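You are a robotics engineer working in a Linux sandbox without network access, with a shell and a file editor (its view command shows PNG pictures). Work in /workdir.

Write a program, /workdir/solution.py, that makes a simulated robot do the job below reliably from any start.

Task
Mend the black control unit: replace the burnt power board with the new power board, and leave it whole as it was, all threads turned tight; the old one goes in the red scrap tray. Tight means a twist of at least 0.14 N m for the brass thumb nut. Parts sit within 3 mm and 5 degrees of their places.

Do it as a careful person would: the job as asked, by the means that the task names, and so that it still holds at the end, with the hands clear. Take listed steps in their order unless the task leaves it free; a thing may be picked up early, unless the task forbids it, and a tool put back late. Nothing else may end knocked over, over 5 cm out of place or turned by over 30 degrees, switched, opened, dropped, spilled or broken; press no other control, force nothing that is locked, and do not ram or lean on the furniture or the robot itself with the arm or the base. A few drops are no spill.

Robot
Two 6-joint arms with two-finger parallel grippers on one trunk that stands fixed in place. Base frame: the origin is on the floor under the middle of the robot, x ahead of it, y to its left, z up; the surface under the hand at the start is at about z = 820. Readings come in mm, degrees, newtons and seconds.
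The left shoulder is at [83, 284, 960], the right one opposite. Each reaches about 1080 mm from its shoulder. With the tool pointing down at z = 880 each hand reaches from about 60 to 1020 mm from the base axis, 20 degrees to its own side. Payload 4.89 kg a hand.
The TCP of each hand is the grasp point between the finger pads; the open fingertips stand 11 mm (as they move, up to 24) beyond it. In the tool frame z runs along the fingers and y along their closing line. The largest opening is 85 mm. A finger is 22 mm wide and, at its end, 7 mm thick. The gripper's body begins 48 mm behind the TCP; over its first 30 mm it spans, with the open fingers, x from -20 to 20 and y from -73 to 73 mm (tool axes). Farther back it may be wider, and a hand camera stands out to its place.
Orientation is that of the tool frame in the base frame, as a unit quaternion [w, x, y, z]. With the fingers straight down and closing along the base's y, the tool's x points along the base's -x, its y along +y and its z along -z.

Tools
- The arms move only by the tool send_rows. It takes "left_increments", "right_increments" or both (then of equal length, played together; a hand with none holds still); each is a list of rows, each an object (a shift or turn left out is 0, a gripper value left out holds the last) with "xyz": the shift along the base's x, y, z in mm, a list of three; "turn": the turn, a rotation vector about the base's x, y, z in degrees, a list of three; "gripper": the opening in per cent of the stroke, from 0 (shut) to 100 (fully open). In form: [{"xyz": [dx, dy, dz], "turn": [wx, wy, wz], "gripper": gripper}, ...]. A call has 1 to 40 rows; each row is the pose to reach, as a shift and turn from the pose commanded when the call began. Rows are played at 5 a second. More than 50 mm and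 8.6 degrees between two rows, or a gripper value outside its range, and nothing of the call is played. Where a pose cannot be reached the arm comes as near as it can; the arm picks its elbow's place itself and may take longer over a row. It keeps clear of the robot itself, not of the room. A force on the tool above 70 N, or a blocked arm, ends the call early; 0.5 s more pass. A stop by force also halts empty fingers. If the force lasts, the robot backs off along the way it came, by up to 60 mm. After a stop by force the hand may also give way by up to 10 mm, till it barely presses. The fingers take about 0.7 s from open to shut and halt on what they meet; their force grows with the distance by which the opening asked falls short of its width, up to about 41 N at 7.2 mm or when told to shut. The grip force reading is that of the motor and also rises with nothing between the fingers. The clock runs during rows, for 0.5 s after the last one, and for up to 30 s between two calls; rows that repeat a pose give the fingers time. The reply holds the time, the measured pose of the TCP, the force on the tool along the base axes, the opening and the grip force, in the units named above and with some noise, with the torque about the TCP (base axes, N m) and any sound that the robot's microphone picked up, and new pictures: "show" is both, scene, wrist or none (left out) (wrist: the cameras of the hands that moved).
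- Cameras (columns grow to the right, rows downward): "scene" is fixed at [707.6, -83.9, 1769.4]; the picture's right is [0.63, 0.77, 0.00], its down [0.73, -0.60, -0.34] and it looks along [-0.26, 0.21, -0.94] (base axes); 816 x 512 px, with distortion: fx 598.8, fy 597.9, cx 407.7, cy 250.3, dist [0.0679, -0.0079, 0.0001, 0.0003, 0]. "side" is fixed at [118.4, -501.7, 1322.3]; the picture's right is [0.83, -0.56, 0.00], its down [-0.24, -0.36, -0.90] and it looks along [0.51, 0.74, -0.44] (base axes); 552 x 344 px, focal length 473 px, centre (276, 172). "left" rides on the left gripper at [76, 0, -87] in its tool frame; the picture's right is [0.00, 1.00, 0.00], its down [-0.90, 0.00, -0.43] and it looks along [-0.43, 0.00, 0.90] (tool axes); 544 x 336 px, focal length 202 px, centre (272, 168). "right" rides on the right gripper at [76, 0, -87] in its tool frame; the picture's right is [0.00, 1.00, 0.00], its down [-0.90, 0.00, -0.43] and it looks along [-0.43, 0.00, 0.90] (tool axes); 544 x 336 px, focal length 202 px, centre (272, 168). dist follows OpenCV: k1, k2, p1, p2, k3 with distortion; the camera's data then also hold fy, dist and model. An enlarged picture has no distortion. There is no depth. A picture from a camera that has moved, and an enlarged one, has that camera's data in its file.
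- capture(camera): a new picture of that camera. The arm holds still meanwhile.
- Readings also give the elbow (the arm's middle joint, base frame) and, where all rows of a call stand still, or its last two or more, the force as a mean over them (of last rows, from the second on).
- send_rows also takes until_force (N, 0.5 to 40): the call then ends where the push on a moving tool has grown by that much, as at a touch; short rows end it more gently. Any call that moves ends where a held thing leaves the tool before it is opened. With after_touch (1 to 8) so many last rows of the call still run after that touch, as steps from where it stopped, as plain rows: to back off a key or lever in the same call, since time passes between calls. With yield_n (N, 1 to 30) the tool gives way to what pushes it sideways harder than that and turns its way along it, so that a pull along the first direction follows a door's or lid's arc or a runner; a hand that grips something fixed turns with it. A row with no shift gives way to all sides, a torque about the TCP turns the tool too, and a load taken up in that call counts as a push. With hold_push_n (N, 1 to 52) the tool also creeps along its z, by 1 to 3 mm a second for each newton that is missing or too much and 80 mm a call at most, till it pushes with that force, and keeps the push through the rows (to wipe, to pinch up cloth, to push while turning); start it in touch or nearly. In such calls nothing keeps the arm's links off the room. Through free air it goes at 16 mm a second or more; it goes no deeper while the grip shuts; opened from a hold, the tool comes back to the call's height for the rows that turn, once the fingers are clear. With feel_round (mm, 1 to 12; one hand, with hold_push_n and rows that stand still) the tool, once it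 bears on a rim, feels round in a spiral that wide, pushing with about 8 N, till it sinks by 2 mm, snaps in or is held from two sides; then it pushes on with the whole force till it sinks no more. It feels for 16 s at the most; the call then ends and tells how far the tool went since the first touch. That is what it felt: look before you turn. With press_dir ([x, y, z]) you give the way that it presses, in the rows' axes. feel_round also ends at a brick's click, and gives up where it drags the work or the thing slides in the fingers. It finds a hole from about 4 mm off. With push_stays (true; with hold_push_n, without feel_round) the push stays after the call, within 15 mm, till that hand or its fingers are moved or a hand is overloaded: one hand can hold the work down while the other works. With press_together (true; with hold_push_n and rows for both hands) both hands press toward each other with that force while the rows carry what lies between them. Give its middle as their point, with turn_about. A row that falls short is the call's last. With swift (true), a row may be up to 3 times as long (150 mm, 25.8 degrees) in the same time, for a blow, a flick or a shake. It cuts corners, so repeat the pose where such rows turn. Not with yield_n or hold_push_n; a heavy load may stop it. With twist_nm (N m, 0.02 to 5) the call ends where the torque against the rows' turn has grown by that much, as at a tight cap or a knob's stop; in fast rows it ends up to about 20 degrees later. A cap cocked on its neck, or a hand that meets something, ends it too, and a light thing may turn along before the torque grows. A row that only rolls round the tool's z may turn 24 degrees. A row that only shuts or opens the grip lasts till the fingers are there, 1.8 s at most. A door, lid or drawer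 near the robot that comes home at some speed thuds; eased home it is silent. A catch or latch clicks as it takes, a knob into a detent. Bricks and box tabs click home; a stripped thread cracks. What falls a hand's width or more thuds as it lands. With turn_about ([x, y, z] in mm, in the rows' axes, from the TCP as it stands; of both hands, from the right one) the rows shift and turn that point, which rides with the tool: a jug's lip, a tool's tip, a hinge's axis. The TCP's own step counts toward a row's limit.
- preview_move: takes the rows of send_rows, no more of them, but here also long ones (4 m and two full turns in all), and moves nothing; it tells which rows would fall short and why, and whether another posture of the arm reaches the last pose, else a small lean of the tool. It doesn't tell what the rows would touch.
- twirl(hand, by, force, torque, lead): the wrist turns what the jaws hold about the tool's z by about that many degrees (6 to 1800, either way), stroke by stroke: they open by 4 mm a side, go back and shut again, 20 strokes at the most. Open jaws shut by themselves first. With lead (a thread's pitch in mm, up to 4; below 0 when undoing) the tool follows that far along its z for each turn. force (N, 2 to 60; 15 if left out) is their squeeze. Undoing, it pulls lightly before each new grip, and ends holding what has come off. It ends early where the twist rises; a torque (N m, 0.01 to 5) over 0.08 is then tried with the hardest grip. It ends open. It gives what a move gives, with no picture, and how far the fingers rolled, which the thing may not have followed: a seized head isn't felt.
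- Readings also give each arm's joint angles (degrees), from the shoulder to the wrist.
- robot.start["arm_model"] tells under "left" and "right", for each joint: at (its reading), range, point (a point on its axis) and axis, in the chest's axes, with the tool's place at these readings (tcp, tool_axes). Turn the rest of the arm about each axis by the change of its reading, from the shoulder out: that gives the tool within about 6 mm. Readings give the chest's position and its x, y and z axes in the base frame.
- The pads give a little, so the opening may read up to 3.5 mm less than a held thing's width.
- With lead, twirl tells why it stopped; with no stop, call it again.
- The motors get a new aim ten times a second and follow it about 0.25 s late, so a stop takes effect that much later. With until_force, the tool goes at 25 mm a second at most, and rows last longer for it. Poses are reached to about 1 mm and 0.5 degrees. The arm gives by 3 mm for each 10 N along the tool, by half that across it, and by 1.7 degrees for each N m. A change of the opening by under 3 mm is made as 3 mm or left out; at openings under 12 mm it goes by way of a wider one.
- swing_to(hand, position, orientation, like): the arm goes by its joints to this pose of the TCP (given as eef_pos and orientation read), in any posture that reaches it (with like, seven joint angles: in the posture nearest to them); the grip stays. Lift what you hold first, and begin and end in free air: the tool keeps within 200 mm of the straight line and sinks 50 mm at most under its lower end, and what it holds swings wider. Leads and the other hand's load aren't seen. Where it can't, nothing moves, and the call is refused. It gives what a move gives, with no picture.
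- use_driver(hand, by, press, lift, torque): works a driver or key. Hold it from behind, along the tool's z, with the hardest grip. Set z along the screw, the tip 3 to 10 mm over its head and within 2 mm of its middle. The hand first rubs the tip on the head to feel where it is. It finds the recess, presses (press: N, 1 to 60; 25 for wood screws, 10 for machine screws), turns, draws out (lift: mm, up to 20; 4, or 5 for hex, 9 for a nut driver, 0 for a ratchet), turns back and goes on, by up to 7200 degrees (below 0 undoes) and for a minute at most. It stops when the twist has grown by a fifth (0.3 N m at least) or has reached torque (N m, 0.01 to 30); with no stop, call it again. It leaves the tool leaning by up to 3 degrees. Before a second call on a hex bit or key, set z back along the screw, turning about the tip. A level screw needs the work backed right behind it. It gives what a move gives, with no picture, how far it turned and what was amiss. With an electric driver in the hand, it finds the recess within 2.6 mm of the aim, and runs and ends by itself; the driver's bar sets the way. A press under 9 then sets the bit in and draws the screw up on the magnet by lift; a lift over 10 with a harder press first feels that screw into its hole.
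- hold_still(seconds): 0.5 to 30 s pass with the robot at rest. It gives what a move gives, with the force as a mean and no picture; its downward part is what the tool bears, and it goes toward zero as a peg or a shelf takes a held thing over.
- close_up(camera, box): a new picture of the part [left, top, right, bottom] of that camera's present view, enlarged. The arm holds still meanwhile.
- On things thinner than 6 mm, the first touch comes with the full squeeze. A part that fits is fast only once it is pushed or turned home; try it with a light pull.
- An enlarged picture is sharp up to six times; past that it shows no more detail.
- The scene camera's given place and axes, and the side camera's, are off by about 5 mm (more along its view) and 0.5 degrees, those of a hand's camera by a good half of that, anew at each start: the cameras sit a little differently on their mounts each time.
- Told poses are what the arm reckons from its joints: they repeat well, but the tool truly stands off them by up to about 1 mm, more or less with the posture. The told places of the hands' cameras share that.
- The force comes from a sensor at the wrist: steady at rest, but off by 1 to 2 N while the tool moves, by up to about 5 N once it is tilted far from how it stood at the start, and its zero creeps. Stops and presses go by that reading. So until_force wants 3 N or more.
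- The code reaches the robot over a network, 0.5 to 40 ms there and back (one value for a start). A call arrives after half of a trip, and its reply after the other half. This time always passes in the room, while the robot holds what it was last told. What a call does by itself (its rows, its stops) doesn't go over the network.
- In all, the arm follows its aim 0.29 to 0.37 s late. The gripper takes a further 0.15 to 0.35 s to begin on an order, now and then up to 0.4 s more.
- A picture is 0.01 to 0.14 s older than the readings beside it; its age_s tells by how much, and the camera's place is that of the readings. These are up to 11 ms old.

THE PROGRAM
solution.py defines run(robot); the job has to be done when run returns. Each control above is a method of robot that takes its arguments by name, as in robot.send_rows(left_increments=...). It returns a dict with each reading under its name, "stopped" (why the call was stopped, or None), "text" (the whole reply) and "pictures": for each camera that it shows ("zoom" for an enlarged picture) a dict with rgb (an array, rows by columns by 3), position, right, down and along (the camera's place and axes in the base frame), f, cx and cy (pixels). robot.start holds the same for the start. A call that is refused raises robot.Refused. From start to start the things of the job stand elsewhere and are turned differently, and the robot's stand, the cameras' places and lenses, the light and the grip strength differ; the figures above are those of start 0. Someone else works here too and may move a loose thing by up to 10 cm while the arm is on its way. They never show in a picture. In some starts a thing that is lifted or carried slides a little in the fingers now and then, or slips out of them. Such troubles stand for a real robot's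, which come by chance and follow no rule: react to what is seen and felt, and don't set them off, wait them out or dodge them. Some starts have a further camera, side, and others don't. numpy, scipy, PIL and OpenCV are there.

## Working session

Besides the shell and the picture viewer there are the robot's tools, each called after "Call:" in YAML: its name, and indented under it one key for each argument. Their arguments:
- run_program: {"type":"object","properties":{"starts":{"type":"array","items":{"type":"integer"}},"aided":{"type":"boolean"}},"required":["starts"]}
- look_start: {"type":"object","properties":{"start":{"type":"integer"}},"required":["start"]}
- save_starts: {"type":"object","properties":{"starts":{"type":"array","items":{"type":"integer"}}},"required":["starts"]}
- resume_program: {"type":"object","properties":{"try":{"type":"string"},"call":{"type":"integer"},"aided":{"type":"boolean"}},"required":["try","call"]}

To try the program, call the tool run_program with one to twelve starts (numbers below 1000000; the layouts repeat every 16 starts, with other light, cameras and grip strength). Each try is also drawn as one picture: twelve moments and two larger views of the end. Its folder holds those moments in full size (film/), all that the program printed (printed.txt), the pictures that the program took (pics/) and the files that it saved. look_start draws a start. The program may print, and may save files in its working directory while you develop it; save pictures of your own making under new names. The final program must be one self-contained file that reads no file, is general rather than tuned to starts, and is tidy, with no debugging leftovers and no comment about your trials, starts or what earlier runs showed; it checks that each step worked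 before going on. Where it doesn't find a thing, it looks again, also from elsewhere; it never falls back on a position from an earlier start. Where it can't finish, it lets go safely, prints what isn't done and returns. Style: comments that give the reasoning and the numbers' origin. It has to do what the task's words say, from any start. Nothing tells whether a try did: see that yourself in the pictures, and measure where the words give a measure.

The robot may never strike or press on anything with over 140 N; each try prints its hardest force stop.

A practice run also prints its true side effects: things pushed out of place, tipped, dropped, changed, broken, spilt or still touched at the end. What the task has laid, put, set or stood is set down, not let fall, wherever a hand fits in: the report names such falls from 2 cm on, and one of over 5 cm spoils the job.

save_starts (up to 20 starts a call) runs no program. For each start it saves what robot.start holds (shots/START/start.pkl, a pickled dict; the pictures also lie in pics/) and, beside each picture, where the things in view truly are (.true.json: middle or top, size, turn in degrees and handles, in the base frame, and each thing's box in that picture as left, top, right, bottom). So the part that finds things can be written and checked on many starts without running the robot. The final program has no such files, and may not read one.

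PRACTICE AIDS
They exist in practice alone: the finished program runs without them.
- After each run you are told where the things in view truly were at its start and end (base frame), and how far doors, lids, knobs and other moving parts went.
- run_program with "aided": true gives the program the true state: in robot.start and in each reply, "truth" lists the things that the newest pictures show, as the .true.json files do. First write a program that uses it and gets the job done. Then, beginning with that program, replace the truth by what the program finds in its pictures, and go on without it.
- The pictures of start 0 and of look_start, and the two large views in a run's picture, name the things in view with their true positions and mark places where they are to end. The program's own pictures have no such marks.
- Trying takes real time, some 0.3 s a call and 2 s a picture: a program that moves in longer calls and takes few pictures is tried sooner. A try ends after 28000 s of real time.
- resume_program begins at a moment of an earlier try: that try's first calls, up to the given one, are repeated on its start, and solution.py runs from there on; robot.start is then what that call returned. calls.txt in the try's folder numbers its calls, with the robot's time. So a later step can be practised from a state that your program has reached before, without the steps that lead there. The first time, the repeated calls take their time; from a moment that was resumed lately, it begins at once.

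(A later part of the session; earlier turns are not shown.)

View /workdir/dev/a.png

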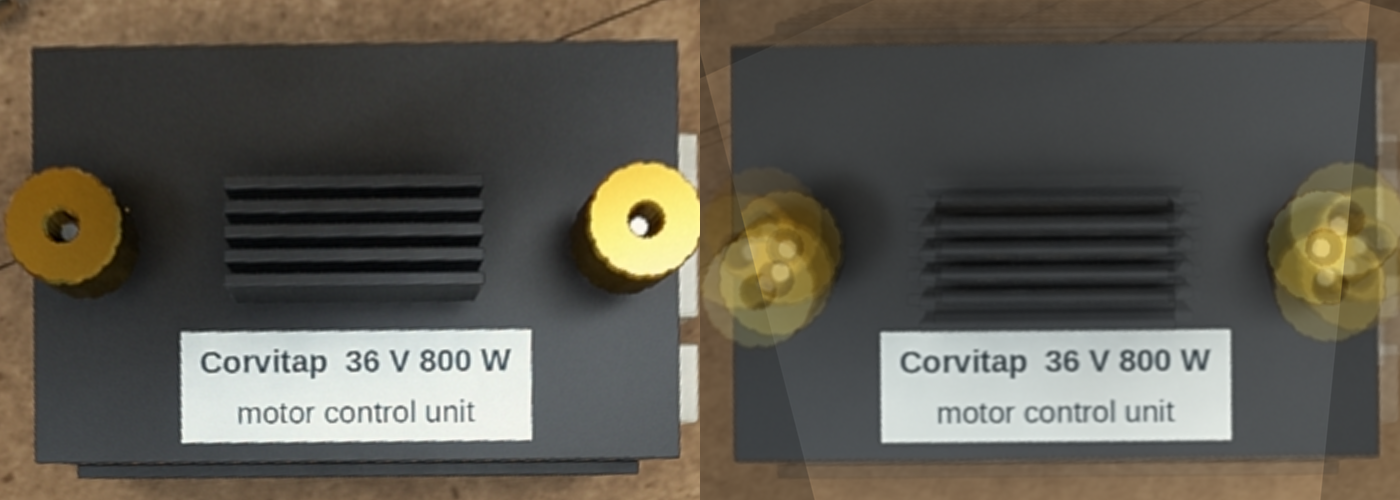

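```bash
cd /workdir; ls; ls dev; cat dev/lib1.py; cat dev/e7.py
```

```text
dev
pics
runs
shots
solution.py
start0
a.png
b.png
e1.py
e10.py
e11.py
e2.py
e3.py
e4.py
e5.py
e6.py
e7.py
e8.py
e9.py
hgeo.py
lib0.py
lib1.py
m0.npy
m0.png
m1.png
m2.png
m3.png
meas0.py
mont.py
src
import numpy as np, cv2, pickle
from scipy.spatial.transform import Rotation as Rot
np.set_printoptions(precision=2, suppress=True)
def down(yaw, lean=(0,0)):
    return Rot.from_rotvec([lean[0],lean[1],0],degrees=True).as_matrix() @ Rot.from_euler('z', yaw, degrees=True).as_matrix() @ np.diag([-1.,1,-1])
def q2R(q): return Rot.from_quat([q[1],q[2],q[3],q[0]]).as_matrix()
def wrap(a): return (a+180)%360-180
class Arm:
    def __init__(s, robot, hand):
        s.r=robot; s.h=hand; s.last=robot.start; s.sg=1 if hand=='right' else -1
        s.base=np.array([60,-420.*s.sg]); s.sync()
    def get(s,k): return s.last[s.h+'_'+k]
    def mid(s,p):
        d=np.asarray(p[:2])-s.base
        return np.degrees(np.arctan2(d[1],d[0])-s.sg*np.arcsin(134/np.hypot(*d)))
    def meas(s):
        R=q2R(s.get('orientation')); j=s.get('joint angles')
        z=R[:,2]; ax=np.cross([0,0,-1.],z); n=np.linalg.norm(ax)
        lean=ax/n*np.degrees(np.arcsin(n)) if n>1e-9 else np.zeros(3)
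        R0=Rot.from_rotvec(lean,degrees=True).as_matrix().T@R
        y=np.degrees(np.arctan2(-R0[0,1],R0[1,1])); y0=s.sg*(j[0]-j[6])
        return np.array(s.get('eef_pos'),float), y0+wrap(y-y0), lean[:2]
    def sync(s): s.p,s.yaw,s.lean=s.meas()
    def note(s,o,tag=''):
        s.last=o; p,y,l=s.meas()
        print(tag,'t',o['time_s'],'p',p,'yaw %.1f'%y,l,'F',s.get('force'),'M',s.get('moment'),'w',s.get('gripper_width'),s.get('finger_force'),'j7',s.get('joint angles')[-1],(o['stopped'] or '')[:90])
        known=('time_s','left_','right_','chest','right joints','left joints','stopped')
        for l in o['text'].split('\n'):
            if not l.startswith(known): print('     |',l)
        return o
    def fit(s,p,yaw,period=360):
        m=s.mid(p); c=[yaw+k*period for k in range(-6,7) if abs(yaw+k*period-m)<168]
        return min(c,key=lambda y:abs(y-s.yaw))
    def play(s,poses,tag='move',**kw):
        R0=down(s.yaw,s.lean); rows=[]
        for p,y,l,g in poses:
            row={'xyz':[float(v) for v in p-s.p],'turn':[float(v) for v in Rot.from_matrix(down(y,l)@R0.T).as_rotvec(degrees=True)]}
            if g is not None: row['gripper']=g
            rows.append(row)
        o=s.note(s.r.send_rows(**{s.h+'_increments':rows},**kw),tag)
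        if o['stopped'] or 'hold_push_n' in kw or 'yield_n' in kw or 'out of reach' in o['text']: s.sync()
        else: s.p,s.yaw,s.lean=poses[-1][:3]
        return o
    def move(s,p=None,yaw=None,lean=(0,0),g=None,step=45,rstep=8,hold=0,tag='move',**kw):
        p=s.p if p is None else np.array(p,float); yaw=s.yaw if yaw is None else yaw; lean=np.array(lean,float)
        n=max(1,int(np.ceil(max(np.linalg.norm(p-s.p)/step,(abs(yaw-s.yaw)+np.linalg.norm(lean-s.lean))/rstep))))
        poses=[(s.p+(p-s.p)*i/n,s.yaw+(yaw-s.yaw)*i/n,s.lean+(lean-s.lean)*i/n,g) for i in range(1,n+1)]
        return s.play(poses+[poses[-1]]*hold,tag,**kw)
    def roll(s,yaw,dz=0,per=23.5,tag='roll',**kw):
        n=max(1,int(np.ceil(abs(yaw-s.yaw)/per)))
        return s.play([(s.p+[0,0,dz*i/n],s.yaw+(yaw-s.yaw)*i/n,s.lean,None) for i in range(1,n+1)],tag,**kw)
    def go(s,p,yaw,period=360,**kw):
        yaw=s.fit(p,yaw,period); m=s.mid(s.p)
        if abs(yaw-s.yaw)>40: s.roll(float(np.clip(yaw,m-165,m+165)))
        return s.move(p,yaw,**kw)
def proj(c,P):
    d=np.asarray(P,float)-c['position']
    z=d@c['along']
    return np.stack([c['cx']+c['f']*(d@c['right'])/z, c['cy']+c['f']*(d@c['down'])/z],-1)
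def zoom(robot,cam,c,P,half,name):
    u,v=proj(c,P); dist=(np.asarray(P)-c['position'])@c['along']; h=half*c['f']/dist
    H,W=c['rgb'].shape[:2]
    box=[int(max(0,u-h)),int(max(0,v-h)),int(min(W,u+h)),int(min(H,v+h))]
    o=robot.close_up(camera=cam,box=box); z=o['pictures']['zoom']

    cv2.imwrite(name+'.png',z['rgb'][:,:,::-1]); pickle.dump(z,open(name+'.pkl','wb'))
    return z
def thing(o,name,k=0): return [t for t in o['truth'] if t['name']==name][k]
def truth(robot,cam='side',keys=('nut','control u','board')):
    c=robot.capture(camera=cam); print('   TRUTH',[(t['name'],t['centre'],t['yaw'],t['tilt']) for t in c['truth'] if any(k in t['name'] for k in keys) and 'centre' in t]); return c
def rolls(p,y0,y1,dz=0):
    n=int(np.ceil(abs(y1-y0)/23.8)); Z=np.zeros(2)
    return [(p+[0,0,dz*i/n],y0+(y1-y0)*i/n,Z,None) for i in range(1,n+1)]
def unscrew(A):
    m=A.mid(A.p); Z=np.zeros(2); p=A.p.copy(); a,b=m-166,m+166
    for k in range(10):
        poses=[]
        if k: poses+=[(p,b,Z,None),(p,b,Z,36)]+rolls(p,b,a)
        poses+=[(p,a,Z,0 if k==0 else 19)]+rolls(p,a,b,0.92)
        p=p+[0,0,0.92]
        poses+=[(p+[0,0,2],b,Z,None)]*3
        o=A.play(poses,'stroke')
        if A.get('force')[2]>-1.2: print('off after',k+1); return
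def look(A,P,half,name):
    o=A.r.capture(camera=A.h); c=o['pictures'][A.h]
    z=zoom(A.r,A.h,c,P,half,name)
    pickle.dump(dict(z,tcp=A.get('eef_pos'),q=A.get('orientation'),full=c),open(name+'.pkl','wb'))
    return o
def unit(a): return np.array([np.cos(np.radians(a)),np.sin(np.radians(a)),0])
def leanto(a,th): e=unit(a); return np.array([e[1],-e[0]])*th
def preview(A,p,yaw,lean):
    o=A.r.preview_move(**{A.h+'_increments':[{'xyz':[float(v) for v in np.array(p)-A.p],'turn':[float(v) for v in Rot.from_matrix(down(yaw,lean)@down(A.yaw,A.lean).T).as_rotvec(degrees=True)]}]})
    print('PREVIEW',{k:v for k,v in o.items() if k not in ('truth','pictures')})
def run(robot):
    s=robot.start
    A=Arm(robot,'right')
    lid=thing(s,'control unit lid'); cc=np.array(lid['centre'])
    m=A.mid(cc)
    for i,(dy,h,off) in enumerate([(0,930,-30),(-80,925,-40),(-160,935,-30),(80,925,-40),(160,960,0)]):
        A.go(np.r_[cc[:2],h]+down(m+dy)[:,0]*off,m+dy,hold=1); look(A,cc,70,'cal%d'%i)
    for k,sp in enumerate([(590,-90),(625,-120)]):
        c=truth(robot,'right')
        n=np.array(sorted([t['centre'] for t in c['truth'] if 'nut' in t['name'] and t['centre'][2]>860],key=lambda c:c[0])[0])
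        m=A.mid(n)
        A.go([n[0],n[1],920],m-166,g=45)
        A.move([n[0],n[1],898])
        unscrew(A)
        A.move(A.p+[0,0,12],step=4,until_force=4,hold=1); look(A,A.p-[0,0,20],25,'nutheld%d'%k)
        A.move([A.p[0],A.p[1],930])
        A.go([*sp,930],170)
        A.move([*sp,855])
        A.move([*sp,845],step=2,until_force=3,tag='touch')
        A.move(g=45); A.move([*sp,930]);  look(A,[*sp,837],25,'nutdown%d'%k)
        A.go(np.r_[cc[:2],940],170)
    c=truth(robot)
    lid=thing(c,'control unit lid'); cc=np.array(lid['centre'])
    o=A.go(cc+[0,0,60],lid['yaw'],g=100,hold=1)
    look(A,cc,70,'lid')
    A.move(g=40)
    A.move([cc[0],cc[1],894])
    A.move(g=0,hold=1)
    look(A,A.p-[0,0,27],70,'lidgrip')
    o=A.move(A.p+[0,0,15],step=3,hold=2)
    look(A,A.p-[0,0,27],70,'lidheld')
    o=A.move(A.p+[0,0,25],step=10)
    c=truth(robot); zoom(robot,'side',c['pictures']['side'],cc+[0,0,15],70,'z_lidside')
    A.go([690,-140,935],-45)
    A.move([690,-140,855])
    A.move([690,-140,845],step=2,until_force=3,tag='touch')
    A.move(g=45); A.move([690,-140,935],hold=1); look(A,[690,-140,826],70,'liddown')
    c=truth(robot); zoom(robot,'side',c['pictures']['side'],cc-[0,0,15],60,'z_openside')
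    c=truth(robot,'scene'); zoom(robot,'scene',c['pictures']['scene'],cc-[0,0,15],80,'z_openscene'); print(c['truth'])
    o=A.go(cc+[0,0,50]+down(lid['yaw'])[:,0]*-20,lid['yaw'],g=100,hold=1)
    look(A,cc-[0,0,15],65,'open1')
    o=A.go(cc+[0,0,50]+down(lid['yaw']+90)[:,0]*-55,lid['yaw']+90,g=100,hold=1)
    look(A,cc-[0,0,15],55,'open2')
```

```bash
cd /workdir; cat dev/e11.py; cat dev/meas0.py; cat dev/mont.py; ls runs; ls runs/008_start0 runs/009_start0 runs/012_start0
```

```text
def pull(A,L,y,cc):
    e=unit(y); ln=leanto(y,50)
    hp=np.array([cc[0],cc[1],864.5])-e*48+[0,0,19]
    back=hp-e*60+[0,0,70]
    L.move(back,y,ln,g=82)
    L.move(hp+[0,0,8],y,ln,step=20)
    L.move(hp-[0,0,6],y,ln,step=2,until_force=4)
    L.move(L.p-[0,0,2.5],y,ln,step=2,hold=2)
    c=truth(A.r); zoom(A.r,'side',c['pictures']['side'],cc+[0,0,45],110,'z_two%d'%c['time_s'] if 'time_s' in c else 'z_two')
    for i in range(10):
        o=A.move(A.p+[0,0,0.8],hold=1); print('   left',o['left_force'],o['left_eef_pos'])
        if 'pop' in o['text']: break
    L.last=o
    L.move(L.p+[0,0,12],y,ln,step=4); L.move(back,y,ln)
    L.move([540,300,1050],y,ln)
def run(robot):
    A=Arm(robot,'right'); L=Arm(robot,'left')
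    cc=np.array([668,43,854.]); y=-66.3; yy=y+180
    A.go([668,43,920],yy,g=38)
    A.move([668,43,885]); A.move([668,43,876],step=3,until_force=4)
    A.move(g=0,hold=1)
    pull(A,L,y,cc)
    A.move([668,43,914],step=4,hold=2); look(A,A.p-[0,0,27],75,'blueheld')
    c=truth(robot); zoom(robot,'side',c['pictures']['side'],cc+[0,0,15],60,'z_blueside')
    A.move(A.p+[0,0,10])
    A.move([560,70,924]); A.move([560,70,858]); A.move([560,70,844],step=2,until_force=3,tag='touch')
    A.move(g=45); A.move([560,70,920],hold=1); look(A,[560,70,823],70,'bluedown')
    c=truth(robot); zoom(robot,'side',c['pictures']['side'],cc-[0,0,15],60,'z_openside')
    A.go(np.r_[cc[:2],920]+down(yy)[:,0]*-30,yy,g=100,hold=1)
    look(A,cc-[0,0,15],75,'burnt1')
    A.go(np.r_[cc[:2],920]+down(y+90)[:,0]*-55,y+90,g=100,hold=1)
    look(A,cc-[0,0,15],55,'burnt2')
    A.go([668,43,920],yy,g=36)
    A.move([668,43,880]); A.move([668,43,857],step=3,until_force=4)
    A.move(g=0,hold=1); look(A,A.p-[0,0,27],55,'burntgrip')
    o=A.move(A.p+[0,0,3],step=1,hold=2)
    if o['right_force'][2]<-2.5:
        A.move(A.p-[0,0,3]); pull(A,L,y,cc)
    A.move([668,43,925],step=6,hold=2); look(A,A.p-[0,0,27],55,'burntheld')
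    c=truth(robot); zoom(robot,'side',c['pictures']['side'],cc+[0,0,35],40,'z_burntside')
    A.move([469,194,925],133); A.move([469,194,868]); A.move([469,194,850],step=2,until_force=3,tag='touch')
    A.move(g=45); A.move([469,194,920],hold=1); look(A,[469,194,825],70,'burntdown')
    A.go(np.r_[cc[:2],920]+down(yy)[:,0]*-30,yy,g=100,hold=1)
    look(A,cc-[0,0,15],75,'empty1')
    A.go(np.r_[cc[:2],920]+down(y+90)[:,0]*-55,y+90,g=100,hold=1)
    look(A,cc-[0,0,15],55,'empty2')
    A.go(np.r_[cc[:2],920]+down(y+90)[:,0]*20,y+90,g=100,hold=1)
    look(A,cc-[0,0,15],55,'empty3')
    truth(robot,'right')
# dev: calibrate start 0's right camera by texture matches, then make metric top views
import pickle,cv2,numpy as np,sys
from scipy.optimize import least_squares
from scipy.spatial.transform import Rotation as Rot
def cam(z,m):
    R=np.array([z['right'],z['down'],z['along']]).T
    return R@Rot.from_rotvec(m[3:],degrees=True).as_matrix(), z['position']+R@m[:3]
def proj(z,m,P):
    R,t=cam(z,m); d=(P-t)@R
    return np.stack([z['cx']+z['f']*d[...,0]/d[...,2], z['cy']+z['f']*d[...,1]/d[...,2]],-1)
def back(z,m,uv,h):
    R,t=cam(z,m); d=np.c_[(uv[:,0]-z['cx'])/z['f'],(uv[:,1]-z['cy'])/z['f'],np.ones(len(uv))]@R.T
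    return t+d*((h-t[2])/d[:,2])[:,None]
def top(z,m,c,yaw,h,hx,hy,s=.2):
    u,v=np.meshgrid(np.arange(-hx,hx,s),np.arange(hy,-hy,-s)); a=np.radians(yaw)
    P=np.stack([c[0]+u*np.cos(a)-v*np.sin(a),c[1]+u*np.sin(a)+v*np.cos(a),h+0*u],-1)
    uv=proj(z,m,P).astype(np.float32)
    return cv2.remap(z['rgb'][:,:,::-1].copy(),uv[...,0],uv[...,1],cv2.INTER_CUBIC)
if __name__=='__main__':
    Z=[pickle.load(open(f'runs/008_start0/cal{i}.pkl','rb')) for i in range(5)]
    m=np.zeros(6); c=(668,43)
    for it in range(2):
        obs=[]
        ref=cv2.cvtColor(top(Z[0],m,c,-67,867,70,50),cv2.COLOR_BGR2GRAY).astype(np.float32)
        pts=[(x,y) for x in (-30,-15,0,15,30) for y in (-33,-20)]
        a=np.radians(-67)
        for z in Z:
            im=cv2.cvtColor(top(z,m,c,-67,867,70,50),cv2.COLOR_BGR2GRAY).astype(np.float32); o=[]
            for x,y in pts:
                u,v=int((x+70)*5),int((50-y)*5); t=ref[v-45:v+45,u-45:u+45]
                r=cv2.matchTemplate(im[v-80:v+80,u-80:u+80],t,cv2.TM_CCOEFF_NORMED); j,i=np.unravel_index(r.argmax(),r.shape)
                X,Y=x+(i-35)/5,y-(j-35)/5
                o.append(proj(z,m,np.array([c[0]+X*np.cos(a)-Y*np.sin(a),c[1]+X*np.sin(a)+Y*np.cos(a),867])))
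            obs.append(np.array(o))
        def res(m):
            W=np.array([back(z,m,o,867) for z,o in zip(Z,obs)]); return (W-W.mean(0))[...,:2].ravel()
        r=least_squares(res,m,loss='soft_l1',f_scale=.2); m=r.x; print(m.round(2),np.sqrt(np.mean(r.fun**2)),np.median(abs(r.fun)))
    np.save('dev/m0.npy',m)
    T=[top(z,m,c,-67,867,70,50) for z in Z]
    cv2.imwrite('dev/a.png',np.hstack([T[0],np.mean(T,0).astype(np.uint8)]))
import sys,cv2,numpy as np
# mont.py out cols w files...
out,cols,w=sys.argv[1],int(sys.argv[2]),int(sys.argv[3]); h=int(w*336/544)
ims=[]
for f in sys.argv[4:]:
    im=cv2.imread(f)
    if im is None: print('missing',f); continue
    s=min(w/im.shape[1],h/im.shape[0]); im=cv2.resize(im,None,fx=s,fy=s,interpolation=cv2.INTER_AREA if s<1 else cv2.INTER_CUBIC)
    c=np.zeros((h,w,3),np.uint8); c[:min(h,im.shape[0]),:min(w,im.shape[1])]=im[:h,:w]
    cv2.putText(c,'/'.join(f.split('/')[-3:])[-36:-4].replace('runs/','').replace('pics/',''),(3,12),0,0.4,(0,255,255),1); ims.append(c)
while len(ims)%cols: ims.append(np.zeros((h,w,3),np.uint8))
cv2.imwrite(out,np.vstack([np.hstack(ims[i:i+cols]) for i in range(0,len(ims),cols)]))
002_start0
003_start0
004_start0
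005_start0
006_start0
007_start0
008_start0
009_start0
010_start0
011_start0
012_start0
runs/008_start0:
cal0.pkl
cal0.png
cal1.pkl
cal1.png
cal2.pkl
cal2.png
cal3.pkl
cal3.png
cal4.pkl
cal4.png
calls.txt
film
film.png
lid.pkl
lid.png
liddown.pkl
liddown.png
lidgrip.pkl
lidgrip.png
lidheld.pkl
lidheld.png
nutdown0.pkl
nutdown0.png
nutdown1.pkl
nutdown1.png
nutheld0.pkl
nutheld0.png
nutheld1.pkl
nutheld1.png
open1.pkl
open1.png
open2.pkl
open2.png
pics
printed.txt
solution.py
z_lidside.pkl
z_lidside.png
z_openscene.pkl
z_openscene.png
z_openside.pkl
z_openside.png

runs/009_start0:
bluedown.pkl
bluedown.png
bluegrip.pkl
bluegrip.png
blueheld.pkl
blueheld.png
burnt1.pkl
burnt1.png
burnt2.pkl
burnt2.png
burntdown.pkl
burntdown.png
burntgrip.pkl
burntgrip.png
burntheld.pkl
burntheld.png
calls.txt
empty1.pkl
empty1.png
empty2.pkl
empty2.png
empty3.pkl
empty3.png
film
film.png
pics
printed.txt
solution.py
z_blueside.pkl
z_blueside.png
z_burntside.pkl
z_burntside.png
z_openscene.pkl
z_openscene.png
z_openside.pkl
z_openside.png

runs/012_start0:
bluedown.pkl
bluedown.png
blueheld.pkl
blueheld.png
burnt1.pkl
burnt1.png
burnt2.pkl
burnt2.png
burntdown.pkl
burntdown.png
burntgrip.pkl
burntgrip.png
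burntheld.pkl
burntheld.png
calls.txt
empty1.pkl
empty1.png
empty2.pkl
empty2.png
empty3.pkl
empty3.png
film
film.png
pics
printed.txt
solution.py
z_blueside.pkl
z_blueside.png
z_burntside.pkl
z_burntside.png
z_openside.pkl
z_openside.png
z_two.pkl
z_two.png
```

```bash
cd /workdir; python dev/mont.py dev/m0.png 3 544 runs/008_start0/{cal0,cal1,cal3,nutheld0,nutdown0,lidheld,liddown,open1,open2}.png; python dev/mont.py dev/m1.png 3 544 runs/012_start0/{blueheld,bluedown,burnt1,burnt2,burntheld,burntdown,empty1,empty2,empty3}.png; python dev/mont.py dev/m2.png 4 480 shots/{0,1,2,3,4,5,6,7,8,9,10,11,12,13,14,15}/pics/000_scene.png; ls shots/0 shots/0/pics
```

```text
shots/0:
pics
start.pkl

shots/0/pics:
000_left.json
000_left.png
000_left.true.json
000_right.json
000_right.png
000_right.true.json
000_scene.json
000_scene.png
000_scene.true.json
000_side.json
000_side.png
000_side.true.json
```

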